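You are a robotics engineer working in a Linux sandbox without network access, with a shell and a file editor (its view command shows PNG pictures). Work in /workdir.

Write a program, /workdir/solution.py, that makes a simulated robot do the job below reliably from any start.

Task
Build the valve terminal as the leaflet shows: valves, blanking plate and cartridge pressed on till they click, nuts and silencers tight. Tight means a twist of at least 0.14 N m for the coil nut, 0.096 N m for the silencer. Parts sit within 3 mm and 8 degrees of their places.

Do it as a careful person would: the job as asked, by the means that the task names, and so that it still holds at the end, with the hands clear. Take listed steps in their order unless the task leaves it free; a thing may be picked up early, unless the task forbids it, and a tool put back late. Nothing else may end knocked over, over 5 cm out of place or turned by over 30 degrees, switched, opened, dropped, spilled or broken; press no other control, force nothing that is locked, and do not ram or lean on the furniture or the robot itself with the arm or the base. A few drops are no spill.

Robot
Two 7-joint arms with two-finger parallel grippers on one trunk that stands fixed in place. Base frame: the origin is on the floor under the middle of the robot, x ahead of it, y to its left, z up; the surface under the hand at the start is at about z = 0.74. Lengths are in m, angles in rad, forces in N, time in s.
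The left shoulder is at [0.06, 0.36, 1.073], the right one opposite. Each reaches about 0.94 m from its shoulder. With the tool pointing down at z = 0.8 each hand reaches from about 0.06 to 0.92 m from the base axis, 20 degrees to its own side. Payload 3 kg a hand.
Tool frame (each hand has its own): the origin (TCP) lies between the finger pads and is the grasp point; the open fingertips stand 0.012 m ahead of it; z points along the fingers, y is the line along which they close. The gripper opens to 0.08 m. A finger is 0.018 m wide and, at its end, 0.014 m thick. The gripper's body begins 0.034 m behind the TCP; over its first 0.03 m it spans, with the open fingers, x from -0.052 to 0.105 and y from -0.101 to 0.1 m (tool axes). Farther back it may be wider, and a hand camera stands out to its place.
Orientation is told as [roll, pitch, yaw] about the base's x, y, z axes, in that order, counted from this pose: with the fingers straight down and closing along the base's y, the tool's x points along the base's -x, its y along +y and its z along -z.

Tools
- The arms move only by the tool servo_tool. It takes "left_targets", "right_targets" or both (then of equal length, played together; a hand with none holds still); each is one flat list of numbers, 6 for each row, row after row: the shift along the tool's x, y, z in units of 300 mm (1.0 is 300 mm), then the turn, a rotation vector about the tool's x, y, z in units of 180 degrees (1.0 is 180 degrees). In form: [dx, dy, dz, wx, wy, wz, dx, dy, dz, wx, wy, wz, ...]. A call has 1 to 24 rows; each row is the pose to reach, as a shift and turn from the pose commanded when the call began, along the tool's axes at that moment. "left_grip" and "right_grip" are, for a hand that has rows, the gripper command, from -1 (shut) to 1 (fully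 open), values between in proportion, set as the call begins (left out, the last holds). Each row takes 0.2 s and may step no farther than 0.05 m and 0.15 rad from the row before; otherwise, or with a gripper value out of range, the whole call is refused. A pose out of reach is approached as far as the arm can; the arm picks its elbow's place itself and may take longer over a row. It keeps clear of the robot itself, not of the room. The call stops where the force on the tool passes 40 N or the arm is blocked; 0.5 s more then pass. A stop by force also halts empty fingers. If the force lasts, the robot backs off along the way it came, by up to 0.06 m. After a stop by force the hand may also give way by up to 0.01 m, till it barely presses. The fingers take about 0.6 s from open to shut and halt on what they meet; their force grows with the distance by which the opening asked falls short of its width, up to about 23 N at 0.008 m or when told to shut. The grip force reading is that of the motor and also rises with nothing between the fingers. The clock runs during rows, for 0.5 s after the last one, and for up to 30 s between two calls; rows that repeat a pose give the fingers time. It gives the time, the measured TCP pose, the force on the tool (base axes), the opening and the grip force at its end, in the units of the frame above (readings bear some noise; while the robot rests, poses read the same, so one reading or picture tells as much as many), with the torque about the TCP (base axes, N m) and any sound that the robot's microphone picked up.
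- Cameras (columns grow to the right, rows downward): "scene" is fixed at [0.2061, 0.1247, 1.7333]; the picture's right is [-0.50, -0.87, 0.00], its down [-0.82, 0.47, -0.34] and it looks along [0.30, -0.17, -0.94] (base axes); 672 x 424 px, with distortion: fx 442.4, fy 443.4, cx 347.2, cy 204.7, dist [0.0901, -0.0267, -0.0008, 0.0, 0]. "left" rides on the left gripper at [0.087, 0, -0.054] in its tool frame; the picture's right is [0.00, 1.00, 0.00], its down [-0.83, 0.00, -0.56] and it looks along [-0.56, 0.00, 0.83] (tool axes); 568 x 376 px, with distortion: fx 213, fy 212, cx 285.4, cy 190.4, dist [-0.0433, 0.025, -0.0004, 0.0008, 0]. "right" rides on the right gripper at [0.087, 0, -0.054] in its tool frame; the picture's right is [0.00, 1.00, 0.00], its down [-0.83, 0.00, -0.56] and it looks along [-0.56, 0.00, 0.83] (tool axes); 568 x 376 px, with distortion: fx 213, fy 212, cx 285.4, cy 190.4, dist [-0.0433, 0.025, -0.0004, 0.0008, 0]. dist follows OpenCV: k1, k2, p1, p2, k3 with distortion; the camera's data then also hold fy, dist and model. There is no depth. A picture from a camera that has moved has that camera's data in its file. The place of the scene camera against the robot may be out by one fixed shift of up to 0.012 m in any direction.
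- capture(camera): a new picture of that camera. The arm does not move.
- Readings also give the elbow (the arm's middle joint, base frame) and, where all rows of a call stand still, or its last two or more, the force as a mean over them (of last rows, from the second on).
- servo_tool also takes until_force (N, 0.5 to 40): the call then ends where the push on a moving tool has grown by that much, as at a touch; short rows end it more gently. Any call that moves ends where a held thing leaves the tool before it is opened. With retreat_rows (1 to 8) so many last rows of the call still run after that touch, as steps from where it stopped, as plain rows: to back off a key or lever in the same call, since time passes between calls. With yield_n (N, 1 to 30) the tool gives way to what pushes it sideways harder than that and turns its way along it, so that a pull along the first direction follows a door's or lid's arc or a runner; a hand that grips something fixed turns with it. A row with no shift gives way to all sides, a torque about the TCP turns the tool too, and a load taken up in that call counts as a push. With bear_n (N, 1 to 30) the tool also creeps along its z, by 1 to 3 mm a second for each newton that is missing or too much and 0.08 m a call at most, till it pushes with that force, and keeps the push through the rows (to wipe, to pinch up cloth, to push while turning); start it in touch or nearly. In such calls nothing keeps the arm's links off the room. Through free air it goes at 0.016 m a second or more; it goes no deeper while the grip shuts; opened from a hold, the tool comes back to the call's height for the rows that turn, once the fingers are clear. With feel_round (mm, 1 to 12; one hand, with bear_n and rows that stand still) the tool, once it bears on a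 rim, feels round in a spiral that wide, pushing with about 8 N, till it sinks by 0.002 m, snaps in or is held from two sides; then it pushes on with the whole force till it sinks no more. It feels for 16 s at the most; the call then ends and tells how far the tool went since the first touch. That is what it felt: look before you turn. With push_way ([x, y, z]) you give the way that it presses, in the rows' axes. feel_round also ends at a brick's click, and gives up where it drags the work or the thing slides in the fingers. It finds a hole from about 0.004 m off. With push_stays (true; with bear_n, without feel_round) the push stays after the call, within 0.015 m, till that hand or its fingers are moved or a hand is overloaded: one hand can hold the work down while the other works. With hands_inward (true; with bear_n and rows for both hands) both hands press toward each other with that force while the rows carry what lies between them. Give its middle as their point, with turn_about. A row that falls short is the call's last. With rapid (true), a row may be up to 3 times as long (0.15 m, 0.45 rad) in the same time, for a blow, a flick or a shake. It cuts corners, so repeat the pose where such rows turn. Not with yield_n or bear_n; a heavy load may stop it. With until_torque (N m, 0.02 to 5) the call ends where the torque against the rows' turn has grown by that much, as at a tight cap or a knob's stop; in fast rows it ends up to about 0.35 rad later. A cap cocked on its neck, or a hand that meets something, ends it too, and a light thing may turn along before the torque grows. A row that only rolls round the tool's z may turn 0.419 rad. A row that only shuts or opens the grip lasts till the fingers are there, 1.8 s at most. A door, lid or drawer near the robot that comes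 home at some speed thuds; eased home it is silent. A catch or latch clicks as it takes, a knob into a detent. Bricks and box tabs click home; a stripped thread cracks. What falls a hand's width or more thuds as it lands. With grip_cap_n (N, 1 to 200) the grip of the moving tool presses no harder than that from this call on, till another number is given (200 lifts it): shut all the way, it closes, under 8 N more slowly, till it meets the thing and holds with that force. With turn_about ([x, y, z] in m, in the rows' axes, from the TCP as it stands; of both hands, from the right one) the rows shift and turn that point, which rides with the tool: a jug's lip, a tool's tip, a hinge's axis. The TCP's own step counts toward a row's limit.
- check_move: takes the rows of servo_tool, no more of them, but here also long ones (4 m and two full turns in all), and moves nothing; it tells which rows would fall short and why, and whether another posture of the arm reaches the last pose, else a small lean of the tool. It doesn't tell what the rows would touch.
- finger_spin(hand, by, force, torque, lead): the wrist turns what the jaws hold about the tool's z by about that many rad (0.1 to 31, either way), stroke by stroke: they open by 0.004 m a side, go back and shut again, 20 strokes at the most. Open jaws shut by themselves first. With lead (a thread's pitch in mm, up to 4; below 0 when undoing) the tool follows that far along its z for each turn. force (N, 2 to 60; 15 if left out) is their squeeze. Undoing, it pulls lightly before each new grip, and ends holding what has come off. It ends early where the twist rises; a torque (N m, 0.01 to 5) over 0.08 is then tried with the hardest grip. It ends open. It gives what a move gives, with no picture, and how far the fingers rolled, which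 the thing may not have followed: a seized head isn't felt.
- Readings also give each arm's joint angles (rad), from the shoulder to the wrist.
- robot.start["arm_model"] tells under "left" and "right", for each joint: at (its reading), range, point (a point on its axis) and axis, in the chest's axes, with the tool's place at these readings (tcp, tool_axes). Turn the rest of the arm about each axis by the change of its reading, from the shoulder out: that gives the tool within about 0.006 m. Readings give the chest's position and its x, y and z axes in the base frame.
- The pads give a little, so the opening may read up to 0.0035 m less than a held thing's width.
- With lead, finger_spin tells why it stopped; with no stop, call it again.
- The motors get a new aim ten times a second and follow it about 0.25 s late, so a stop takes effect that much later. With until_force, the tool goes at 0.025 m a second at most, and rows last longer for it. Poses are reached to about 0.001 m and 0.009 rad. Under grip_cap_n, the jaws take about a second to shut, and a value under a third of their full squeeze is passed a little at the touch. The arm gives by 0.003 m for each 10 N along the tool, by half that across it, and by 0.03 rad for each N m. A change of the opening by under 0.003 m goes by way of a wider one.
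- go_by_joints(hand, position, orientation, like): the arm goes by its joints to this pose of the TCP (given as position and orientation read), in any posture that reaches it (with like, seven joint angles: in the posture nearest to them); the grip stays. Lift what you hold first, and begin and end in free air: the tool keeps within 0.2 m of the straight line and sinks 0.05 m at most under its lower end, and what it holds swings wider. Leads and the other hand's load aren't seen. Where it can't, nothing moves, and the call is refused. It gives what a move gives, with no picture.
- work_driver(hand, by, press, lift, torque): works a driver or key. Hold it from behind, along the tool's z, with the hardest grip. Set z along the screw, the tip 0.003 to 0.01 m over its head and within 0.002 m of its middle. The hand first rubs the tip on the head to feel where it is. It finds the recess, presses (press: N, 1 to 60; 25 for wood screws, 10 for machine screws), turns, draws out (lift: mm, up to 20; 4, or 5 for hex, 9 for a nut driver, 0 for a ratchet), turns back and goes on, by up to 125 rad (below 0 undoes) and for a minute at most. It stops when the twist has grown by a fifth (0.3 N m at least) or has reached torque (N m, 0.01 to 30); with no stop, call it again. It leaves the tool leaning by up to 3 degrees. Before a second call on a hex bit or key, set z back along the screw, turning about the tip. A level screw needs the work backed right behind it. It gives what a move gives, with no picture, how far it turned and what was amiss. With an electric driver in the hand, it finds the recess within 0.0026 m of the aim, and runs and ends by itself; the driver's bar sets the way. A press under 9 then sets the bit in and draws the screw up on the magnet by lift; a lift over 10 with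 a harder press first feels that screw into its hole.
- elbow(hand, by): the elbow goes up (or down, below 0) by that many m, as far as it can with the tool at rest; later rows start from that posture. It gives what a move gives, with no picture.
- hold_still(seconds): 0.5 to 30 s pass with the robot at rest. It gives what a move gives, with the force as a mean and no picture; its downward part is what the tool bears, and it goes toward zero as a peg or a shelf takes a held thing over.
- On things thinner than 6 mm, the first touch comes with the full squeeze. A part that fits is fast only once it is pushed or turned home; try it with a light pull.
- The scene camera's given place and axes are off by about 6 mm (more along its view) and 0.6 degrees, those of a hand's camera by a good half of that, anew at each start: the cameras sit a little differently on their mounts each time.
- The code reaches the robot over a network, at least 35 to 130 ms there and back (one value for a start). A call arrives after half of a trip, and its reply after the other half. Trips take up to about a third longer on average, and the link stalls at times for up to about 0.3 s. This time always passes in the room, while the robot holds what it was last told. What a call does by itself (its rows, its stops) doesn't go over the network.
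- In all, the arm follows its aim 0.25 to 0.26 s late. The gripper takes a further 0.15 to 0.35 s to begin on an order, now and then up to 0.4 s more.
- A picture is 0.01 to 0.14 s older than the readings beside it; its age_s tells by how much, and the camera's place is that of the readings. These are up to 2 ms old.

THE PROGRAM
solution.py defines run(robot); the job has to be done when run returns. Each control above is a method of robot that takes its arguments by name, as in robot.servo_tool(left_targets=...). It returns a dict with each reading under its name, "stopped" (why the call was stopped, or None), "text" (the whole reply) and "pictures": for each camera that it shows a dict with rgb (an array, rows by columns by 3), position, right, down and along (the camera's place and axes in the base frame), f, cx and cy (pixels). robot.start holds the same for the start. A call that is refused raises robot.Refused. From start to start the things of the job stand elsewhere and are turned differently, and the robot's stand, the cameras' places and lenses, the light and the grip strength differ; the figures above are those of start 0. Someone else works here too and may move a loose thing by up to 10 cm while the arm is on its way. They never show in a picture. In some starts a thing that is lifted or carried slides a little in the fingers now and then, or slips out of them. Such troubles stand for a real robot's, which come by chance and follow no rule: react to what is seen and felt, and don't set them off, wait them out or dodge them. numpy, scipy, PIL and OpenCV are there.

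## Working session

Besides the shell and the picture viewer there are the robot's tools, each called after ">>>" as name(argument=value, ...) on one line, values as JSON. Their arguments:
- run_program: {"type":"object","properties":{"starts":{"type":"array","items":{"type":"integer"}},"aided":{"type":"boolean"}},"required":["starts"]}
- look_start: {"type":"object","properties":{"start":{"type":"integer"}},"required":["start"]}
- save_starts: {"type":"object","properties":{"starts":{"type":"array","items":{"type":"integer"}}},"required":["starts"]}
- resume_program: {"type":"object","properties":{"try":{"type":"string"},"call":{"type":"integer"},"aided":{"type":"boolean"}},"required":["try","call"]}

Start 0 reads:
time_s: 0.0
left_position: [0.5223, 0.2645, 1.0495]
left_orientation: [0.0, 0.0, 0.0]
left_wrist_force: [0.0, -0.2, 0.6]
left_ft_torque: [-0.02, 0.01, -0.01]
left_width: 0.0798
left_finger_force: 0.0
left_joint angles: [0.112, -0.201, 0.091, 2.353, 0.021, 0.988, 0.188]
left_elbow: [0.0744, 0.3533, 1.3986]
right_position: [0.5848, -0.1382, 1.0696]
right_orientation: [0.0, 0.0, 0.0]
right_wrist_force: [-0.1, -0.2, 0.6]
right_ft_torque: [-0.02, 0.0, 0.03]
right_width: 0.0802
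right_finger_force: 0.0
right_joint angles: [0.318, 0.068, 0.084, 1.988, -0.007, 1.086, 0.403]
right_elbow: [0.1581, -0.3177, 1.3817]
chest position: [-0.0001, 0.0, 1.0731]
chest axes: [[1.0, 0.0004, 0.0], [-0.0004, 1.0, 0.0], [0.0, 0.0, 1.0]]
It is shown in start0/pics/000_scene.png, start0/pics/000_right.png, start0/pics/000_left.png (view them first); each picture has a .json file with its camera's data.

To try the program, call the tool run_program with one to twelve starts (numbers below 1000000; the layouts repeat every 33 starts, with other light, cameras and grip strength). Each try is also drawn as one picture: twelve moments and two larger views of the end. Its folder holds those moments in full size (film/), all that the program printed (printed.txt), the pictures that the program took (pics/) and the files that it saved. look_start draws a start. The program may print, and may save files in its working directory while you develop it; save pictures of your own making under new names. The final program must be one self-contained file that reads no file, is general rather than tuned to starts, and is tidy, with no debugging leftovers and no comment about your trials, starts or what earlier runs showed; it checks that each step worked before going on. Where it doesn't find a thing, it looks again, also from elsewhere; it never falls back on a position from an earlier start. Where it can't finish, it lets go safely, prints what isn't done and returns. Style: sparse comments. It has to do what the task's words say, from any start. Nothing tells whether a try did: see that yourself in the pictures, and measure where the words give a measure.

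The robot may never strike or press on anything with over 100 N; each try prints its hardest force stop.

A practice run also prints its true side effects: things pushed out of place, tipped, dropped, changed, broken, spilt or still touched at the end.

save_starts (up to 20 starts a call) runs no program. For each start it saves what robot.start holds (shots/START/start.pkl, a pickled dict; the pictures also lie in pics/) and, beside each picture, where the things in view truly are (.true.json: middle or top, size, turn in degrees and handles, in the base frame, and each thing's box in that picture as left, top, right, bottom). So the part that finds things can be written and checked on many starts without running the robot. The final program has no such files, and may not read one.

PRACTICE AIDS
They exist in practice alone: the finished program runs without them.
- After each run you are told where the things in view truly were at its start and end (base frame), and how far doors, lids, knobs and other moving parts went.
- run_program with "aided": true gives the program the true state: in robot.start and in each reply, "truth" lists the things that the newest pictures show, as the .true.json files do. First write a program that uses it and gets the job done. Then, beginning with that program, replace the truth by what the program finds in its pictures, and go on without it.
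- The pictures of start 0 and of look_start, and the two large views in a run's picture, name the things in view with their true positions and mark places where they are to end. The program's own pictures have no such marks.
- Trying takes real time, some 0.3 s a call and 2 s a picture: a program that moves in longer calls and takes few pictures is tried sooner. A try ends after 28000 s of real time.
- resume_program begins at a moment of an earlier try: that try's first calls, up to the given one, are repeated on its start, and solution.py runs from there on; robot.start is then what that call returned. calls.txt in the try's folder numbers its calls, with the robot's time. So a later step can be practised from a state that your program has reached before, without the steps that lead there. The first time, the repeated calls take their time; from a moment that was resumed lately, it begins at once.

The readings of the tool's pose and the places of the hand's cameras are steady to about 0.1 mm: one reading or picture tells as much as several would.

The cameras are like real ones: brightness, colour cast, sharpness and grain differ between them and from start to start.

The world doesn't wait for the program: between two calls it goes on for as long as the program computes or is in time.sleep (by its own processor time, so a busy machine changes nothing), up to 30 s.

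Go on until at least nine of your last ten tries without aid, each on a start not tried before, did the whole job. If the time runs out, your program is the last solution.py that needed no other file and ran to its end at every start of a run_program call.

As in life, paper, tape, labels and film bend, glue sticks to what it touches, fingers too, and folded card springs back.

```bash
cd /workdir; ls -laR . | head -50; cat start0/pics/*.json; nproc; free -g; python3 -V; pip list 2>/dev/null
```

```text
.:
total 16
drwxr-xr-x  4 agent agent 4096 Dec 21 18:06 .
drwxr-xr-x 22 root  root  4096 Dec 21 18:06 ..
drwxr-xr-x  2 agent agent 4096 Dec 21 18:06 pics
drwxr-xr-x  3 agent agent 4096 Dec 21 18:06 start0

./pics:
total 8
drwxr-xr-x 2 agent agent 4096 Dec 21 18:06 .
drwxr-xr-x 4 agent agent 4096 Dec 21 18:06 ..

./start0:
total 12
drwxr-xr-x 3 agent agent 4096 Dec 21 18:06 .
drwxr-xr-x 4 agent agent 4096 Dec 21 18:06 ..
drwxr-xr-x 2 agent agent 4096 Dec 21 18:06 pics

./start0/pics:
total 1012
drwxr-xr-x 2 agent agent   4096 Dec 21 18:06 .
drwxr-xr-x 3 agent agent   4096 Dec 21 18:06 ..
-rw-r--r-- 1 agent agent    272 Jan  1  1970 000_left.json
-rw-r--r-- 1 agent agent 300370 Jan  1  1970 000_left.png
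-rw-r--r-- 1 agent agent    276 Jan  1  1970 000_right.json
-rw-r--r-- 1 agent agent 318355 Jan  1  1970 000_right.png
-rw-r--r-- 1 agent agent    275 Jan  1  1970 000_scene.json
-rw-r--r-- 1 agent agent 389940 Jan  1  1970 000_scene.png
{"position": [0.4354, 0.2636, 1.103], "right": [-0.0001, 1.0, -0.0002], "down": [0.827, 0.0001, 0.5622], "along": [0.5622, -0.0002, -0.827], "f": 213.0, "cx": 285.4, "cy": 190.4, "fy": 212.0, "dist": [-0.0433, 0.025, -0.0004, 0.0008, 0], "model": "radial", "age_s": 0.048}{"position": [0.4983, -0.1383, 1.1225], "right": [-0.0001, 1.0, -0.0001], "down": [0.8272, 0.0001, 0.5619], "along": [0.5619, -0.0001, -0.8272], "f": 213.0, "cx": 285.4, "cy": 190.4, "fy": 212.0, "dist": [-0.0433, 0.025, -0.0004, 0.0008, 0], "model": "radial", "age_s": 0.046}{"position": [0.2061, 0.1247, 1.7333], "right": [-0.4965, -0.8681, 0.0], "down": [-0.8158, 0.4666, -0.3417], "along": [0.2966, -0.1697, -0.9398], "f": 442.4, "cx": 347.2, "cy": 204.7, "fy": 443.4, "dist": [0.0901, -0.0267, -0.0008, 0.0, 0], "model": "radial", "age_s": 0.067}2
               total        used        free      shared  buff/cache   available
Mem:               3           0           3           0           0           3
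Swap:              0           0           0
Python 3.13.15
```

View /workdir/start0/pics/000_scene.png

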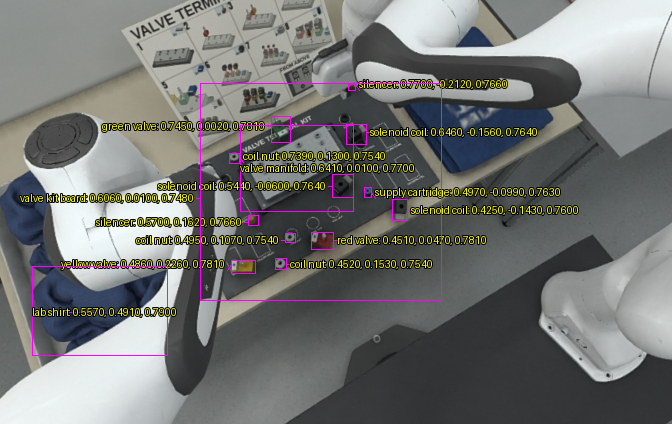

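View /workdir/start0/pics/000_right.png

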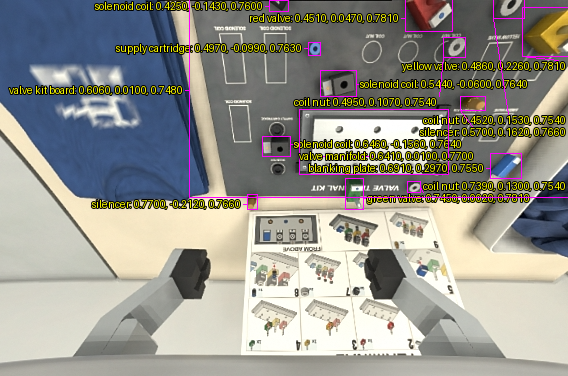

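View /workdir/start0/pics/000_left.png

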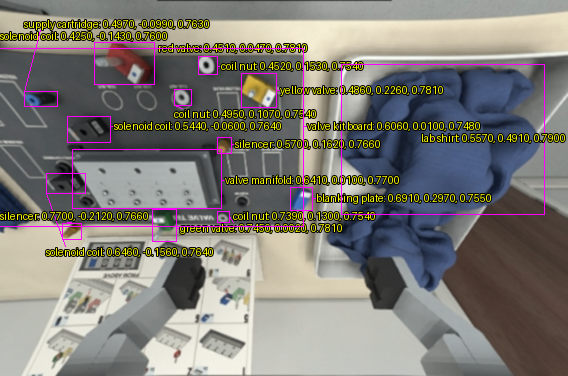

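>>> save_starts(starts=[0,1,2,3,4,5,6,7,8,9,10,11,12,13,14,15,16,17,18,19])

```text
shots/0: start.pkl, pics/000_scene.true.json, pics/000_right.true.json, pics/000_left.true.json
shots/1: start.pkl, pics/000_scene.true.json, pics/000_right.true.json, pics/000_left.true.json
shots/2: start.pkl, pics/000_scene.true.json, pics/000_right.true.json, pics/000_left.true.json
shots/3: start.pkl, pics/000_scene.true.json, pics/000_right.true.json, pics/000_left.true.json
shots/4: start.pkl, pics/000_scene.true.json, pics/000_right.true.json, pics/000_left.true.json
shots/5: start.pkl, pics/000_scene.true.json, pics/000_right.true.json, pics/000_left.true.json
shots/6: start.pkl, pics/000_scene.true.json, pics/000_right.true.json, pics/000_left.true.json
shots/7: start.pkl, pics/000_scene.true.json, pics/000_right.true.json, pics/000_left.true.json
shots/8: start.pkl, pics/000_scene.true.json, pics/000_right.true.json, pics/000_left.true.json
shots/9: start.pkl, pics/000_scene.true.json, pics/000_right.true.json, pics/000_left.true.json
shots/10: start.pkl, pics/000_scene.true.json, pics/000_right.true.json, pics/000_left.true.json
shots/11: start.pkl, pics/000_scene.true.json, pics/000_right.true.json, pics/000_left.true.json
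shots/12: start.pkl, pics/000_scene.true.json, pics/000_right.true.json, pics/000_left.true.json
shots/13: start.pkl, pics/000_scene.true.json, pics/000_right.true.json, pics/000_left.true.json
shots/14: start.pkl, pics/000_scene.true.json, pics/000_right.true.json, pics/000_left.true.json
shots/15: start.pkl, pics/000_scene.true.json, pics/000_right.true.json, pics/000_left.true.json
shots/16: start.pkl, pics/000_scene.true.json, pics/000_right.true.json, pics/000_left.true.json
shots/17: start.pkl, pics/000_scene.true.json, pics/000_right.true.json, pics/000_left.true.json
shots/18: start.pkl, pics/000_scene.true.json, pics/000_right.true.json, pics/000_left.true.json
shots/19: start.pkl, pics/000_scene.true.json, pics/000_right.true.json, pics/000_left.true.json
```

>>> look_start(start=1)

```text
time_s: 0.0
left_position: [0.5248, 0.3043, 1.0942]
left_orientation: [0.0, 0.0, 0.0]
left_wrist_force: [0.1, -0.3, -0.4]
left_ft_torque: [-0.03, -0.03, 0.05]
left_width: 0.08
left_finger_force: 0.1
left_joint angles: [0.035, -0.257, 0.08, 2.292, 0.023, 1.107, 0.101]
left_elbow: [0.0585, 0.3532, 1.3975]
right_position: [0.5993, -0.1557, 1.0455]
right_orientation: [0.0, 0.0, 0.0]
right_wrist_force: [-0.5, -0.4, -0.9]
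right_ft_torque: [-0.02, -0.02, -0.02]
right_width: 0.0797
right_finger_force: 0.0
right_joint angles: [0.279, 0.11, 0.084, 1.998, -0.01, 1.033, 0.37]
right_elbow: [0.1691, -0.3226, 1.3782]
chest position: [-0.0001, 0.0001, 1.073]
chest axes: [[1.0, 0.0, 0.0], [0.0, 1.0, 0.0], [0.0, 0.0, 1.0]]
pictures: runs/002_start1/pics/000_scene.png, runs/002_start1/pics/000_right.png, runs/002_start1/pics/000_left.png
```

```bash
cd /workdir; ls -R shots/0; cat shots/0/pics/000_scene.true.json; echo; cat shots/0/pics/000_right.true.json; python3 -c "
import pickle
s=pickle.load(open('shots/0/start.pkl','rb'))
for k,v in s.items():
    if k=='pictures':
        for c,p in v.items(): print(c,{a:(b if a!='rgb' else b.shape) for a,b in p.items()})
    else: print(k,v)
"; python3 -c "import cv2,scipy,numpy,PIL;print(cv2.__version__,scipy.__version__,numpy.__version__,PIL.__version__)"; python3 -c "import matplotlib"; python3 -c "import torch"; python3 -c "import sklearn"; which gcc g++ cc
```

```text
shots/0:
pics
start.pkl

shots/0/pics:
000_left.json
000_left.png
000_left.true.json
000_right.json
000_right.png
000_right.true.json
000_scene.json
000_scene.png
000_scene.true.json
{"time_s": 0.0, "things": [{"name": "solenoid coil", "centre": [0.425, -0.143, 0.76], "size": [0.026, 0.046, 0.032], "yaw": 59.0, "tilt": 15, "foot_top_z": [0.738, 0.783], "box": [392, 199, 407, 220]}, {"name": "solenoid coil", "centre": [0.544, -0.06, 0.764], "size": [0.026, 0.046, 0.032], "yaw": -165.0, "tilt": 0, "foot_top_z": [0.748, 0.78], "box": [332, 174, 353, 197]}, {"name": "solenoid coil", "centre": [0.646, -0.156, 0.764], "size": [0.026, 0.046, 0.032], "yaw": -178.0, "tilt": 0, "foot_top_z": [0.748, 0.78], "box": [346, 124, 366, 144]}, {"name": "red valve", "centre": [0.451, 0.047, 0.781], "size":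 [0.026, 0.044, 0.065], "yaw": 138.0, "tilt": 0, "foot_top_z": [0.748, 0.813], "box": [311, 232, 333, 249]}, {"name": "yellow valve", "centre": [0.486, 0.226, 0.781], "size": [0.026, 0.044, 0.065], "yaw": 150.0, "tilt": 0, "foot_top_z": [0.748, 0.813], "box": [231, 260, 255, 273]}, {"name": "green valve", "centre": [0.745, 0.002, 0.781], "size": [0.026, 0.044, 0.065], "yaw": -89.0, "tilt": 0, "foot_top_z": [0.748, 0.813], "box": [271, 116, 290, 142]}, {"name": "coil nut", "centre": [0.452, 0.153, 0.754], "size": [0.022, 0.022, 0.012], "yaw": -134.0, "tilt": 0, "foot_top_z": [0.748, 0.76], "box": [275, 258, 286, 269]}, {"name": "coil nut", "centre": [0.495, 0.107, 0.754], "size": [0.022, 0.022, 0.012], "yaw": 41.0, "tilt": 0, "foot_top_z": [0.748, 0.76], "box": [285, 233, 295, 242]}, {"name": "coil nut", "centre": [0.739, 0.13, 0.754], "size": [0.022, 0.022, 0.012], "yaw": -66.0, "tilt": 0, "foot_top_z": [0.748, 0.76], "box": [229, 153, 239, 163]}, {"name": "blanking plate", "centre": [0.691, 0.297, 0.755], "size": [0.026, 0.044, 0.017], "yaw": -113.0, "tilt": 19, "foot_top_z": [0.74, 0.769]}, {"name": "silencer", "centre": [0.57, 0.162, 0.766], "size": [0.019, 0.019, 0.037], "yaw": 8.0, "tilt": 0, "foot_top_z": [0.748, 0.785], "box": [248, 215, 258, 225]}, {"name": "silencer", "centre": [0.77, -0.212, 0.766], "size": [0.019, 0.019, 0.037], "yaw": 6.0, "tilt": 0, "foot_top_z": [0.748, 0.785], "box": [348, 84, 355, 90]}, {"name": "supply cartridge", "centre": [0.497, -0.099, 0.763], "size": [0.016, 0.016, 0.031], "yaw": 83.0, "tilt": 0, "foot_top_z": [0.748, 0.779], "box": [364, 187, 371, 197]}, {"name": "valve manifold", "centre": [0.641, 0.01, 0.77], "size": [0.244, 0.116, 0.045], "yaw": -90.0, "tilt": 0, "foot_top_z": [0.748, 0.793], "box": [240, 125, 353, 211]}, {"name":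 "lab shirt", "centre": [0.557, 0.491, 0.79], "corners": [[0.477, 0.396, 0.749], [0.603, 0.374, 0.754], [0.644, 0.577, 0.812], [0.462, 0.593, 0.759]], "top_z": 0.885, "box": [32, 266, 167, 355]}, {"name": "valve kit board", "centre": [0.606, 0.01, 0.748], "size": [0.56, 0.33, 0.016], "yaw": -90.0, "tilt": 0, "foot_top_z": [0.74, 0.756], "box": [200, 83, 441, 300]}]}
{"time_s": 0.0, "things": [{"name": "solenoid coil", "centre": [0.425, -0.143, 0.76], "size": [0.026, 0.046, 0.032], "yaw": 59.0, "tilt": 15, "foot_top_z": [0.738, 0.783], "box": [269, 0, 288, 11]}, {"name": "solenoid coil", "centre": [0.544, -0.06, 0.764], "size": [0.026, 0.046, 0.032], "yaw": -165.0, "tilt": 0, "foot_top_z": [0.748, 0.78], "box": [320, 70, 356, 96]}, {"name": "solenoid coil", "centre": [0.646, -0.156, 0.764], "size": [0.026, 0.046, 0.032], "yaw": -178.0, "tilt": 0, "foot_top_z": [0.748, 0.78], "box": [262, 136, 290, 156]}, {"name": "red valve", "centre": [0.451, 0.047, 0.781], "size": [0.026, 0.044, 0.065], "yaw": 138.0, "tilt": 0, "foot_top_z": [0.748, 0.813], "box": [405, -2, 452, 31]}, {"name": "yellow valve", "centre": [0.486, 0.226, 0.781], "size": [0.026, 0.044, 0.065], "yaw": 150.0, "tilt": 0, "foot_top_z": [0.748, 0.813], "box": [522, 7, 595, 56]}, {"name": "green valve", "centre": [0.745, 0.002, 0.781], "size": [0.026, 0.044, 0.065], "yaw": -89.0, "tilt": 0, "foot_top_z": [0.748, 0.813], "box": [345, 178, 363, 209]}, {"name": "coil nut", "centre": [0.452, 0.153, 0.754], "size": [0.022, 0.022, 0.012], "yaw": -134.0, "tilt": 0, "foot_top_z": [0.748, 0.76], "box": [493, -7, 524, 18]}, {"name": "coil nut", "centre": [0.495, 0.107, 0.754], "size": [0.022, 0.022, 0.012], "yaw": 41.0, "tilt": 0, "foot_top_z": [0.748, 0.76], "box": [443, 37, 465, 57]}, {"name": "coil nut", "centre": [0.739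, 0.13, 0.754], "size": [0.022, 0.022, 0.012], "yaw": -66.0, "tilt": 0, "foot_top_z": [0.748, 0.76], "box": [407, 181, 420, 192]}, {"name": "blanking plate", "centre": [0.691, 0.297, 0.755], "size": [0.026, 0.044, 0.017], "yaw": -113.0, "tilt": 19, "foot_top_z": [0.74, 0.769], "box": [490, 153, 521, 178]}, {"name": "silencer", "centre": [0.57, 0.162, 0.766], "size": [0.019, 0.019, 0.037], "yaw": 8.0, "tilt": 0, "foot_top_z": [0.748, 0.785], "box": [460, 96, 485, 110]}, {"name": "silencer", "centre": [0.77, -0.212, 0.766], "size": [0.019, 0.019, 0.037], "yaw": 6.0, "tilt": 0, "foot_top_z": [0.748, 0.785], "box": [247, 194, 257, 209]}, {"name": "supply cartridge", "centre": [0.497, -0.099, 0.763], "size": [0.016, 0.016, 0.031], "yaw": 83.0, "tilt": 0, "foot_top_z": [0.748, 0.779], "box": [308, 42, 320, 55]}, {"name": "valve manifold", "centre": [0.641, 0.01, 0.77], "size": [0.244, 0.116, 0.045], "yaw": -90.0, "tilt": 0, "foot_top_z": [0.748, 0.793], "box": [299, 109, 448, 174]}, {"name": "lab shirt", "centre": [0.557, 0.491, 0.79], "corners": [[0.477, 0.396, 0.749], [0.603, 0.374, 0.754], [0.644, 0.577, 0.812], [0.462, 0.593, 0.759]], "top_z": 0.885}, {"name": "valve kit board", "centre": [0.606, 0.01, 0.748], "size": [0.56, 0.33, 0.016], "yaw": -90.0, "tilt": 0, "foot_top_z": [0.74, 0.756], "box": [189, -17, 600, 197]}]}stopped None
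text time_s: 0.0
left_position: [0.5223, 0.2645, 1.0495]
left_orientation: [0.0, 0.0, 0.0]
left_wrist_force: [0.0, -0.2, 0.6]
left_ft_torque: [-0.02, 0.01, -0.01]
left_width: 0.0798
left_finger_force: 0.0
left_joint angles: [0.112, -0.201, 0.091, 2.353, 0.021, 0.988, 0.188]
left_elbow: [0.0744, 0.3533, 1.3986]
right_position: [0.5848, -0.1382, 1.0696]
right_orientation: [0.0, 0.0, 0.0]
right_wrist_force: [-0.1, -0.2, 0.6]
right_ft_torque: [-0.02, 0.0, 0.03]
right_width: 0.0802
right_finger_force: 0.0
right_joint angles: [0.318, 0.068, 0.084, 1.988, -0.007, 1.086, 0.403]
right_elbow: [0.1581, -0.3177, 1.3817]
chest position: [-0.0001, 0.0, 1.0731]
chest axes: [[1.0, 0.0004, 0.0], [-0.0004, 1.0, 0.0], [0.0, 0.0, 1.0]]
time_s 0.0
left_position [0.5223, 0.2645, 1.0495]
left_orientation [0.0, 0.0, 0.0]
left_wrist_force [0.0, -0.2, 0.6]
left_ft_torque [-0.02, 0.01, -0.01]
left_width 0.0798
left_finger_force 0.0
left_joint angles [0.112, -0.201, 0.091, 2.353, 0.021, 0.988, 0.188]
left_elbow [0.0744, 0.3533, 1.3986]
right_position [0.5848, -0.1382, 1.0696]
right_orientation [0.0, 0.0, 0.0]
right_wrist_force [-0.1, -0.2, 0.6]
right_ft_torque [-0.02, 0.0, 0.03]
right_width 0.0802
right_finger_force 0.0
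right_joint angles [0.318, 0.068, 0.084, 1.988, -0.007, 1.086, 0.403]
right_elbow [0.1581, -0.3177, 1.3817]
chest position [-0.0001, 0.0, 1.0731]
chest axes [[1.0, 0.0004, 0.0], [-0.0004, 1.0, 0.0], [0.0, 0.0, 1.0]]
scene {'position': array([0.2061, 0.1247, 1.7333]), 'right': array([-0.4965, -0.8681,  0.    ]), 'down': array([-0.8158,  0.4666, -0.3417]), 'along': array([ 0.2966, -0.1697, -0.9398]), 'f': 442.4, 'cx': 347.2, 'cy': 204.7, 'fy': 443.4, 'dist': array([ 0.0901, -0.0267, -0.0008,  0.    ,  0.    ]), 'model': 'radial', 'age_s': 0.067, 'rgb': (424, 672, 3)}
right {'position': array([ 0.4983, -0.1383,  1.1225]), 'right': array([-1.e-04,  1.e+00, -1.e-04]), 'down': array([8.272e-01, 1.000e-04, 5.619e-01]), 'along': array([ 5.619e-01, -1.000e-04, -8.272e-01]), 'f': 213.0, 'cx': 285.4, 'cy': 190.4, 'fy': 212.0, 'dist': array([-0.0433,  0.025 , -0.0004,  0.0008,  0.    ]), 'model': 'radial', 'age_s': 0.046, 'rgb': (376, 568, 3)}
left {'position': array([0.4354, 0.2636, 1.103 ]), 'right': array([-1.e-04,  1.e+00, -2.e-04]), 'down': array([8.270e-01, 1.000e-04, 5.622e-01]), 'along': array([ 5.622e-01, -2.000e-04, -8.270e-01]), 'f': 213.0, 'cx': 285.4, 'cy': 190.4, 'fy': 212.0, 'dist': array([-0.0433,  0.025 , -0.0004,  0.0008,  0.    ]), 'model': 'radial', 'age_s': 0.048, 'rgb': (376, 568, 3)}
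arm_model {'left': {'at': [0.11135, -0.20071, 0.09006, 2.3534, 0.02147, 0.98821, 0.18815], 'range': [[-2.86234, 2.86234], [-1.72788, 1.72788], [-2.86234, 2.86234], [0.10472, 3.03687], [-2.86234, 2.86234], [-0.57596, 3.12414], [-3.64774, 2.07694]], 'point': [[0.06, 0.36, 0.0], [0.06, 0.36, 0.0], [-0.0026, 0.367, 0.3097], [0.0766, 0.3507, 0.326], [0.4359, 0.2806, 0.1836], [0.4359, 0.2806, 0.1836], [0.5223, 0.2642, 0.0766]], 'axis': [[0.0, 0.0, -1.0], [0.1111, 0.9938, 0.0], [0.1982, -0.0221, -0.9799], [0.1982, 0.98, 0.0179], [-0.8204, 0.1559, 0.5502], [0.1867, 0.9824, 0.0], [0.0, 0.0, 1.0]], 'slides': [False, False, False, False, False, False, False], 'tcp': [0.5223, 0.2642, -0.0234], 'tool_axes': [[-1.0, -0.0004, 0.0], [-0.0004, 1.0, 0.0], [0.0, 0.0, -1.0]]}, 'right': {'at': [0.318, 0.06754, 0.08308, 1.9888, -0.00628, 1.08542, 0.40335], 'range': [[-2.86234, 2.86234], [-1.72788, 1.72788], [-2.86234, 2.86234], [0.10472, 3.03687], [-2.86234, 2.86234], [-0.57596, 3.12414], [-3.64774, 2.07694]], 'point': [[0.06, -0.36, 0.0], [0.06, -0.36, 0.0], [0.0803, -0.3533, 0.3153], [0.156, -0.3212, 0.3097], [0.504, -0.1731, 0.2036], [0.504, -0.1731, 0.2036], [0.5849, -0.1385, 0.0966]], 'axis': [[0.0, 0.0, 1.0], [-0.3127, 0.9499, 0.0], [0.0641, 0.0211, 0.9977], [-0.3903, 0.9207, 0.0056], [0.8134, 0.3476, -0.4665], [-0.393, 0.9195, 0.0], [0.0, 0.0, -1.0]], 'slides': [False, False, False, False, False, False, False], 'tcp': [0.5849, -0.1385, -0.0034], 'tool_axes': [[-1.0, -0.0005, 0.0], [-0.0005, 1.0, 0.0], [0.0, 0.0, -1.0]]}}
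4.12.0 1.16.1 2.3.5 12.3.0Traceback (most recent call last):
  File "<string>", line 1, in <module>
    import matplotlib
ModuleNotFoundError: No module named 'matplotlib'
Traceback (most recent call last):
  File "<string>", line 1, in <module>
    import torch
ModuleNotFoundError: No module named 'torch'
Traceback (most recent call last):
  File "<string>", line 1, in <module>
    import sklearn
ModuleNotFoundError: No module named 'sklearn'
which: no gcc in (/usr/local/sbin:/usr/local/bin:/usr/sbin:/usr/bin:/sbin:/bin)
which: no g++ in (/usr/local/sbin:/usr/local/bin:/usr/sbin:/usr/bin:/sbin:/bin)
which: no cc in (/usr/local/sbin:/usr/local/bin:/usr/sbin:/usr/bin:/sbin:/bin)
```

View /workdir/runs/002_start1/pics/000_scene.png

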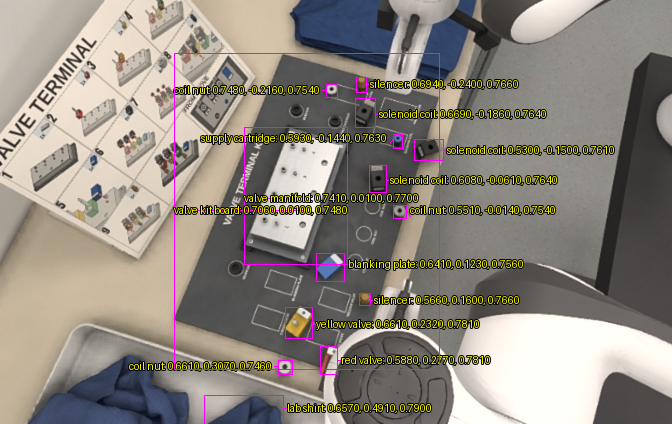

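>>> save_starts(starts=[20,21,22,23,24,25,26,27,28,29,30,31,32,33,34,35,36,37,38,39])

```text
shots/20: start.pkl, pics/000_scene.true.json, pics/000_right.true.json, pics/000_left.true.json
shots/21: start.pkl, pics/000_scene.true.json, pics/000_right.true.json, pics/000_left.true.json
shots/22: start.pkl, pics/000_scene.true.json, pics/000_right.true.json, pics/000_left.true.json
shots/23: start.pkl, pics/000_scene.true.json, pics/000_right.true.json, pics/000_left.true.json
shots/24: start.pkl, pics/000_scene.true.json, pics/000_right.true.json, pics/000_left.true.json
shots/25: start.pkl, pics/000_scene.true.json, pics/000_right.true.json, pics/000_left.true.json
shots/26: start.pkl, pics/000_scene.true.json, pics/000_right.true.json, pics/000_left.true.json
shots/27: start.pkl, pics/000_scene.true.json, pics/000_right.true.json, pics/000_left.true.json
shots/28: start.pkl, pics/000_scene.true.json, pics/000_right.true.json, pics/000_left.true.json
shots/29: start.pkl, pics/000_scene.true.json, pics/000_right.true.json, pics/000_left.true.json
shots/30: start.pkl, pics/000_scene.true.json, pics/000_right.true.json, pics/000_left.true.json
shots/31: start.pkl, pics/000_scene.true.json, pics/000_right.true.json, pics/000_left.true.json
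shots/32: start.pkl, pics/000_scene.true.json, pics/000_right.true.json, pics/000_left.true.json
shots/33: start.pkl, pics/000_scene.true.json, pics/000_right.true.json, pics/000_left.true.json
shots/34: start.pkl, pics/000_scene.true.json, pics/000_right.true.json, pics/000_left.true.json
shots/35: start.pkl, pics/000_scene.true.json, pics/000_right.true.json, pics/000_left.true.json
shots/36: start.pkl, pics/000_scene.true.json, pics/000_right.true.json, pics/000_left.true.json
shots/37: start.pkl, pics/000_scene.true.json, pics/000_right.true.json, pics/000_left.true.json
shots/38: start.pkl, pics/000_scene.true.json, pics/000_right.true.json, pics/000_left.true.json
shots/39: start.pkl, pics/000_scene.true.json, pics/000_right.true.json, pics/000_left.true.json
```

```bash
cd /workdir; mkdir -p tmp; cat > tools_mont.py <<'E'
import cv2,sys,numpy as np
def mont(files,cols,out,scale=1.0,labels=None):
    ims=[cv2.imread(f) if isinstance(f,str) else f for f in files]
    ims=[cv2.resize(i,None,fx=scale,fy=scale,interpolation=cv2.INTER_AREA if scale<1 else cv2.INTER_CUBIC) for i in ims]
    h=max(i.shape[0] for i in ims);w=max(i.shape[1] for i in ims)
    rows=(len(ims)+cols-1)//cols
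    M=np.zeros((rows*h,cols*w,3),np.uint8)
    for k,i in enumerate(ims):
        M[k//cols*h:k//cols*h+i.shape[0],k%cols*w:k%cols*w+i.shape[1]]=i
        if labels is not None: cv2.putText(M,str(labels[k]),(k%cols*w+4,k//cols*h+16),0,0.5,(0,255,255),1,cv2.LINE_AA)
    cv2.imwrite(out,M)
E
python3 -c "
from tools_mont import *
mont([f'shots/{i}/pics/000_scene.png' for i in range(9)],3,'tmp/m.png',1.0,range(9))
"
```

```text
(no output)
```

View /workdir/tmp/m.png

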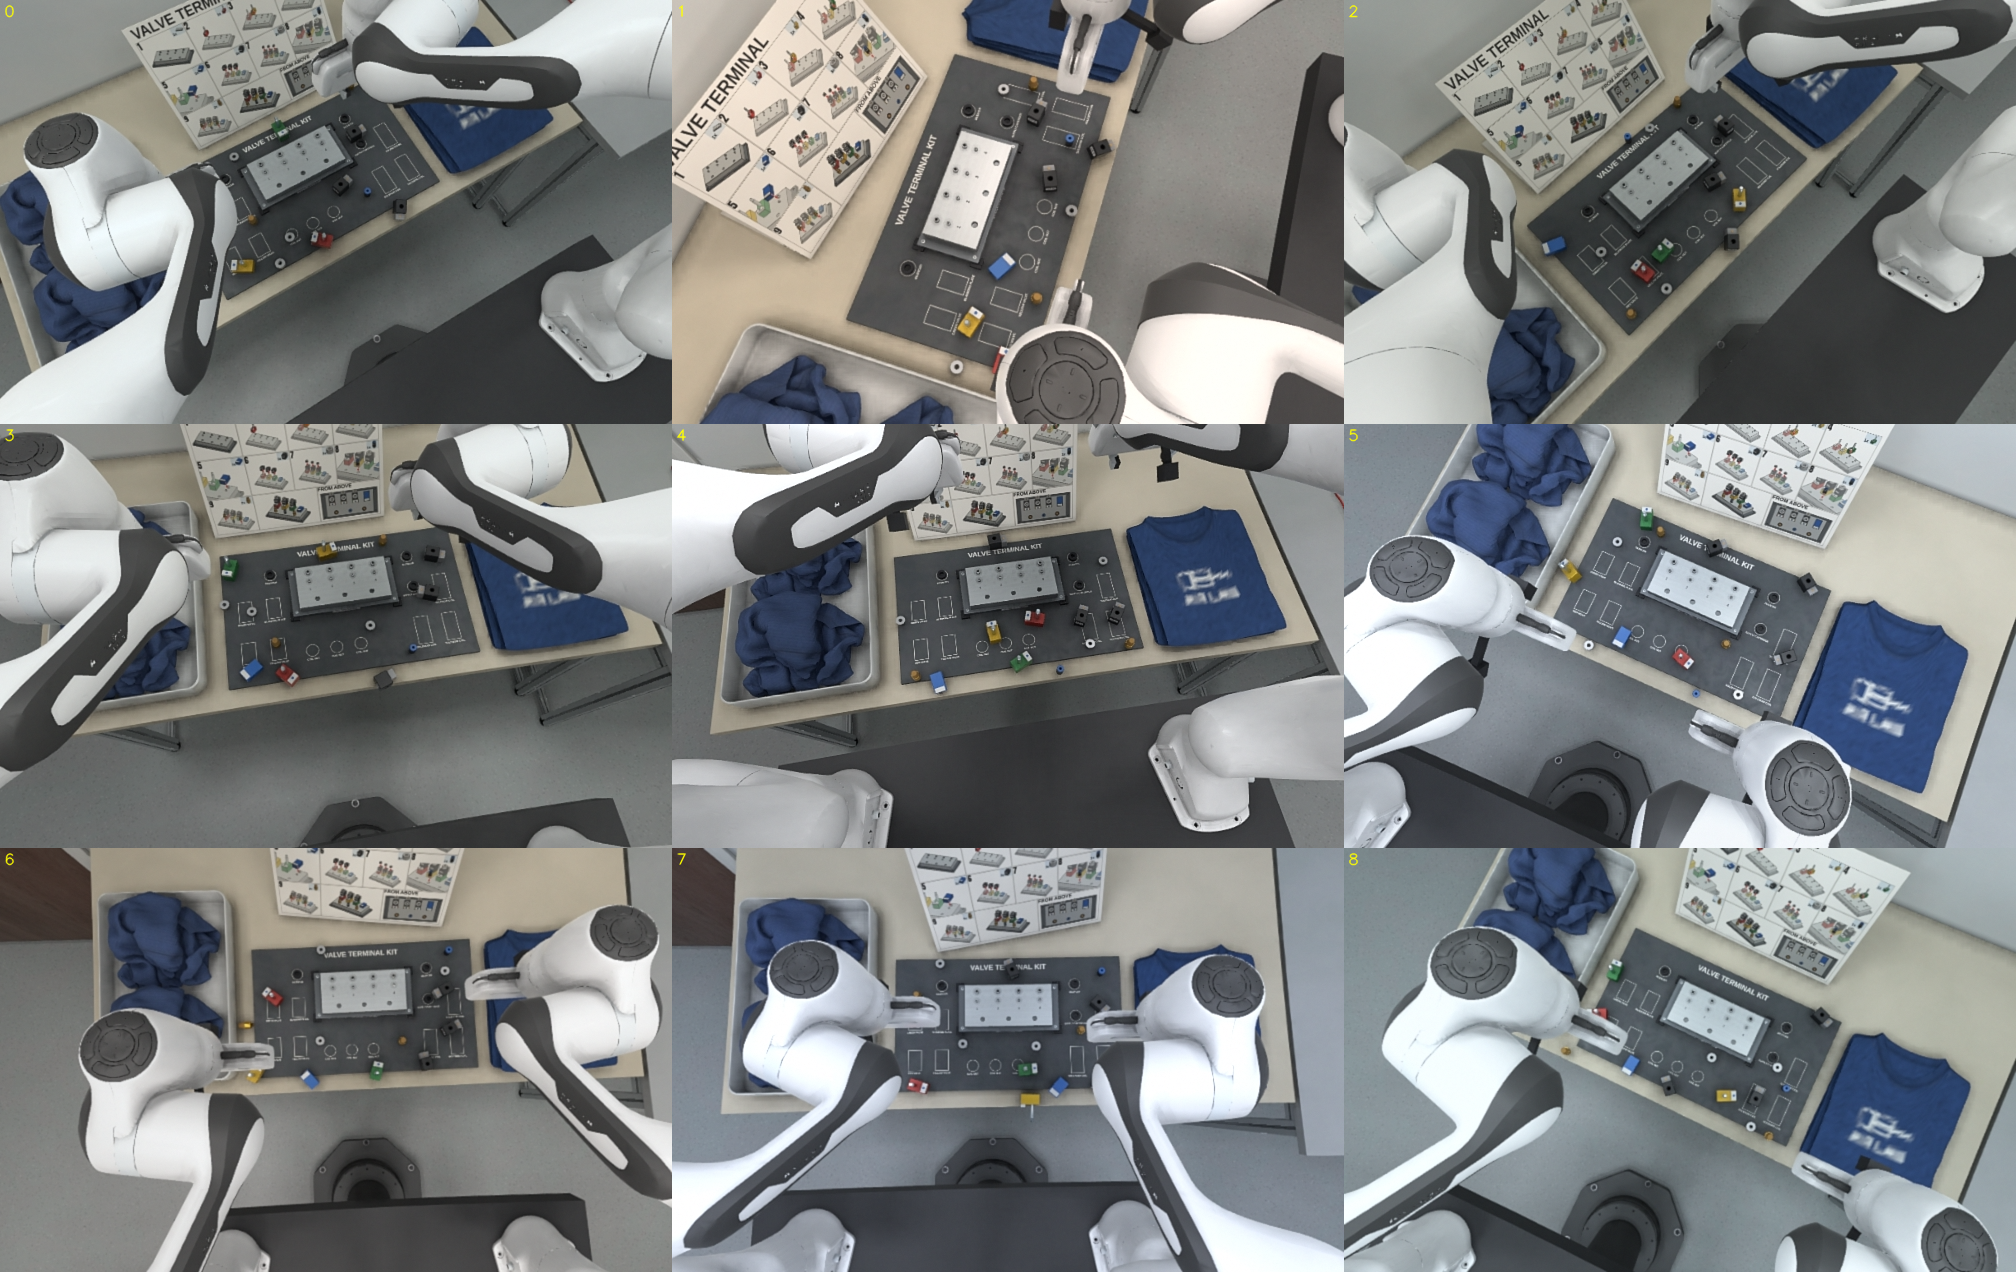

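```bash
cd /workdir; cat > tr.py <<'E'
import json,glob,numpy as np
def truth(i):
    out={}
    for c in ['scene','right','left']:
        for t in json.load(open(f'shots/{i}/pics/000_{c}.true.json'))['things']:
            out[(t['name'],tuple(t['centre']))]=t
    return list(out.values())
if __name__=='__main__':
  for i in range(40):
    T=truth(i)
    m=[t for t in T if t['name']=='valve manifold'][0]
    b=[t for t in T if t['name']=='valve kit board'][0]
    odd=[(t['name'],t['centre'],t['yaw'],t['tilt']) for t in T if t.get('tilt',0)>2]
    print(i,len([t for t in T if 'shirt' not in t['name']]),m['centre'],m['yaw'],b['centre'][:2],odd)
  print(set(t['name'] for i in range(40) for t in truth(i)))
E
python3 tr.py
```

```text
0 15 [0.641, 0.01, 0.77] -90.0 [0.606, 0.01] [('solenoid coil', [0.425, -0.143, 0.76], 59.0, 15), ('blanking plate', [0.691, 0.297, 0.755], -113.0, 19)]
1 15 [0.741, 0.01, 0.77] -90.0 [0.706, 0.01] [('solenoid coil', [0.53, -0.15, 0.761], 129.0, 19), ('green valve', [0.535, 0.301, 0.777], -171.0, 14)]Traceback (most recent call last):
  File "/workdir/tr.py", line 11, in <module>
    m=[t for t in T if t['name']=='valve manifold'][0]
      ~~~~~~~~~~~~~~~~~~~~~~~~~~~~~~~~~~~~~~~~~~~~~^^^
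IndexError: list index out of range
```

```bash
cd /workdir; cat > tr.py <<'E'
import json,glob,numpy as np
def truth(i):
    out={}
    for c in ['scene','right','left']:
        for t in json.load(open(f'shots/{i}/pics/000_{c}.true.json'))['things']:
            out[(t['name'],tuple(t['centre']))]=t
    return list(out.values())
if __name__=='__main__':
  for i in range(40):
    T=truth(i)
    m=([t for t in T if t['name']=='valve manifold'] or [dict(centre=None,yaw=None)])[0]
    b=([t for t in T if t['name']=='valve kit board']or [dict(centre=[0,0],yaw=None)])[0]
    odd=[(t['name'],t['centre'],t['yaw'],t['tilt']) for t in T if t.get('tilt',0)>2]
    print(i,len([t for t in T if 'shirt' not in t['name']]),m['centre'],m['yaw'],b['centre'][:2],odd)
  print(set(t['name'] for i in range(40) for t in truth(i)))
E
python3 tr.py; python3 -c "
from tr import *
for t in truth(2): print(t)"
```

```text
0 15 [0.641, 0.01, 0.77] -90.0 [0.606, 0.01] [('solenoid coil', [0.425, -0.143, 0.76], 59.0, 15), ('blanking plate', [0.691, 0.297, 0.755], -113.0, 19)]
1 15 [0.741, 0.01, 0.77] -90.0 [0.706, 0.01] [('solenoid coil', [0.53, -0.15, 0.761], 129.0, 19), ('green valve', [0.535, 0.301, 0.777], -171.0, 14)]
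2 14 None None [0, 0] [('solenoid coil', [0.33, -0.098, 0.762], -133.0, 14)]
3 15 [0.691, -0.04, 0.77] -90.0 [0.656, -0.04] [('solenoid coil', [0.459, -0.099, 0.753], 84.0, 90)]
4 14 [0.491, -0.04, 0.77] -90.0 [0, 0] [('blanking plate', [0.28, 0.156, 0.754], -80.0, 14)]
5 15 [0.741, -0.09, 0.77] -90.0 [0.706, -0.09] [('yellow valve', [0.665, 0.203, 0.778], 152.0, 16)]
6 14 [0.691, 0.01, 0.77] -90.0 [0, 0] [('blanking plate', [0.482, 0.154, 0.754], 128.0, 14), ('silencer', [0.627, 0.309, 0.749], -180.0, 90)]
7 15 [0.591, -0.09, 0.77] -90.0 [0.556, -0.09] [('yellow valve', [0.347, -0.136, 0.753], -3.0, 90)]
8 14 [0.791, 0.01, 0.77] -90.0 [0, 0] []
9 15 [0.741, 0.01, 0.77] -90.0 [0.706, 0.01] [('solenoid coil', [0.528, -0.042, 0.761], 56.0, 17), ('solenoid coil', [0.522, -0.123, 0.76], 21.0, 26)]
10 14 [0.641, 0.06, 0.77] -90.0 [0, 0] [('solenoid coil', [0.428, -0.093, 0.761], 105.0, 17)]
11 15 [0.691, -0.14, 0.77] -90.0 [0.656, -0.14] []
12 15 [0.641, 0.01, 0.77] -90.0 [0, 0] [('yellow valve', [0.429, 0.126, 0.778], 115.0, 16)]
13 15 [0.641, 0.01, 0.77] -90.0 [0.606, 0.01] [('red valve', [0.428, 0.077, 0.778], 130.0, 16), ('green valve', [0.428, 0.136, 0.778], 72.0, 16), ('coil nut', [0.593, 0.301, 0.75], -133.0, 24)]
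14 15 [0.691, 0.06, 0.77] -90.0 [0.656, 0.06] [('yellow valve', [0.708, 0.363, 0.775], -86.0, 19)]
15 15 [0.591, -0.09, 0.77] -90.0 [0.556, -0.09] [('coil nut', [0.382, -0.322, 0.75], -81.0, 28)]
16 15 [0.641, -0.14, 0.77] -90.0 [0.606, -0.14] [('blanking plate', [0.43, 0.101, 0.754], -153.0, 15)]
17 13 None None [0, 0] []
18 14 None None [0, 0] [('solenoid coil', [0.485, 0.056, 0.763], -135.0, 18), ('solenoid coil', [0.464, -0.08, 0.753], 85.0, 90)]
19 15 [0.741, -0.14, 0.77] -90.0 [0.706, -0.14] [('red valve', [0.513, 0.101, 0.775], 24.0, 20), ('coil nut', [0.534, -0.196, 0.751], 33.0, 33)]
20 15 [0.691, -0.09, 0.77] -90.0 [0.656, -0.09] [('solenoid coil', [0.482, -0.254, 0.762], -95.0, 16)]
21 13 None None [0, 0] [('solenoid coil', [0.534, -0.163, 0.763], -141.0, 17)]
22 15 [0.641, -0.09, 0.77] -90.0 [0, 0] [('red valve', [0.467, 0.203, 0.778], -37.0, 16)]
23 15 [0.641, -0.04, 0.77] -90.0 [0.606, -0.04] [('solenoid coil', [0.423, 0.05, 0.759], 177.0, 18), ('green valve', [0.428, 0.132, 0.778], 74.0, 16)]
24 15 [0.691, -0.09, 0.77] -90.0 [0.656, -0.09] [('coil nut', [0.486, 0.168, 0.751], 90.0, 39), ('blanking plate', [0.476, -0.038, 0.754], -53.0, 12)]
25 15 [0.691, 0.01, 0.77] -90.0 [0.656, 0.01] []
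26 15 [0.691, -0.04, 0.77] -90.0 [0.656, -0.04] [('red valve', [0.527, 0.253, 0.778], 141.0, 16), ('green valve', [0.657, 0.263, 0.775], 101.0, 31)]
27 15 [0.591, -0.09, 0.77] -90.0 [0.556, -0.09] []
28 15 [0.641, 0.01, 0.77] -90.0 [0.606, 0.01] [('yellow valve', [0.414, 0.056, 0.775], 14.0, 18), ('green valve', [0.424, 0.115, 0.777], 74.0, 13)]
29 15 [0.591, -0.04, 0.77] -90.0 [0, 0] [('blanking plate', [0.453, 0.248, 0.755], -10.0, 16)]
30 14 None None [0, 0] [('red valve', [0.493, 0.031, 0.753], 9.0, 90)]
31 15 [0.691, 0.01, 0.77] -90.0 [0.656, 0.01] [('solenoid coil', [0.476, -0.065, 0.76], 126.0, 16)]
32 15 [0.591, -0.14, 0.77] -90.0 [0.556, -0.14] [('solenoid coil', [0.384, -0.327, 0.763], -33.0, 19), ('solenoid coil', [0.383, -0.11, 0.762], -116.0, 15), ('green valve', [0.425, 0.154, 0.778], -8.0, 16)]
33 15 [0.641, 0.01, 0.77] -90.0 [0.606, 0.01] [('solenoid coil', [0.425, -0.143, 0.76], 59.0, 15), ('blanking plate', [0.691, 0.297, 0.755], -113.0, 19)]
34 15 [0.741, 0.01, 0.77] -90.0 [0.706, 0.01] [('solenoid coil', [0.53, -0.15, 0.761], 129.0, 19), ('green valve', [0.535, 0.301, 0.777], -171.0, 14)]
35 15 [0.541, -0.09, 0.77] -90.0 [0, 0] [('solenoid coil', [0.33, -0.098, 0.762], -133.0, 14)]
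36 14 None None [0, 0] [('solenoid coil', [0.459, -0.099, 0.753], 84.0, 90)]
37 14 None None [0, 0] [('blanking plate', [0.28, 0.156, 0.754], -80.0, 14)]
38 13 None None [0, 0] [('yellow valve', [0.665, 0.203, 0.778], 152.0, 16)]
39 15 [0.691, 0.01, 0.77] -90.0 [0.656, 0.01] [('blanking plate', [0.482, 0.154, 0.754], 128.0, 14), ('silencer', [0.627, 0.309, 0.749], -180.0, 90)]
{'coil nut', 'valve kit leaflet', 'folded lab shirt', 'yellow valve', 'green valve', 'silencer', 'blanking plate', 'valve manifold', 'lab shirt', 'valve kit board', 'red valve', 'supply cartridge', 'wash basket', 'solenoid coil'}
{'name': 'solenoid coil', 'centre': [0.449, -0.172, 0.764], 'size': [0.026, 0.046, 0.032], 'yaw': 166.0, 'tilt': 0, 'foot_top_z': [0.748, 0.78]}
{'name': 'solenoid coil', 'centre': [0.33, -0.098, 0.762], 'size': [0.026, 0.046, 0.032], 'yaw': -133.0, 'tilt': 14, 'foot_top_z': [0.74, 0.783]}
{'name': 'solenoid coil', 'centre': [0.534, -0.289, 0.764], 'size': [0.026, 0.046, 0.032], 'yaw': -93.0, 'tilt': 0, 'foot_top_z': [0.748, 0.78]}
{'name': 'red valve', 'centre': [0.412, 0.083, 0.781], 'size': [0.026, 0.044, 0.065], 'yaw': 98.0, 'tilt': 0, 'foot_top_z': [0.748, 0.813]}
{'name': 'yellow valve', 'centre': [0.38, -0.177, 0.781], 'size': [0.026, 0.044, 0.065], 'yaw': -134.0, 'tilt': 0, 'foot_top_z': [0.748, 0.813]}
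{'name': 'green valve', 'centre': [0.414, 0.024, 0.781], 'size': [0.026, 0.044, 0.065], 'yaw': 5.0, 'tilt': 0, 'foot_top_z': [0.748, 0.813]}
{'name': 'coil nut', 'centre': [0.353, 0.073, 0.754], 'size': [0.022, 0.022, 0.012], 'yaw': 142.0, 'tilt': 0, 'foot_top_z': [0.748, 0.76]}
{'name': 'coil nut', 'centre': [0.507, 0.116, 0.754], 'size': [0.022, 0.022, 0.012], 'yaw': 156.0, 'tilt': 0, 'foot_top_z': [0.748, 0.76], 'box': [147, 32, 169, 53]}
{'name': 'coil nut', 'centre': [0.654, -0.164, 0.754], 'size': [0.022, 0.022, 0.012], 'yaw': 84.0, 'tilt': 0, 'foot_top_z': [0.748, 0.76], 'box': [4, 142, 30, 157]}
{'name': 'blanking plate', 'centre': [0.587, 0.177, 0.756], 'size': [0.026, 0.044, 0.017], 'yaw': 158.0, 'tilt': 0, 'foot_top_z': [0.748, 0.765], 'box': [198, 92, 234, 123]}
{'name': 'silencer', 'centre': [0.365, 0.158, 0.766], 'size': [0.019, 0.019, 0.037], 'yaw': -86.0, 'tilt': 0, 'foot_top_z': [0.748, 0.785]}
{'name': 'silencer', 'centre': [0.654, -0.255, 0.766], 'size': [0.019, 0.019, 0.037], 'yaw': -70.0, 'tilt': 0, 'foot_top_z': [0.748, 0.785]}
{'name': 'supply cartridge', 'centre': [0.665, -0.106, 0.763], 'size': [0.016, 0.016, 0.031], 'yaw': -128.0, 'tilt': 0, 'foot_top_z': [0.748, 0.779], 'box': [39, 151, 65, 167]}
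{'name': 'lab shirt', 'centre': [0.677, 0.391, 0.79], 'corners': [[0.597, 0.296, 0.749], [0.723, 0.273, 0.754], [0.764, 0.477, 0.811], [0.582, 0.493, 0.759]], 'top_z': 0.885, 'box': [277, 99, 445, 241]}
{'name': 'wash basket', 'centre': [0.571, 0.385, 0.77], 'size': [0.3, 0.46, 0.06], 'yaw': 90.0, 'tilt': 0, 'foot_top_z': [0.74, 0.8], 'box': [242, -11, 557, 233]}
{'name': 'lab shirt', 'centre': [0.457, 0.391, 0.79], 'corners': [[0.377, 0.296, 0.749], [0.503, 0.273, 0.754], [0.544, 0.477, 0.812], [0.362, 0.493, 0.759]], 'top_z': 0.885, 'box': [273, -9, 543, 105]}
```

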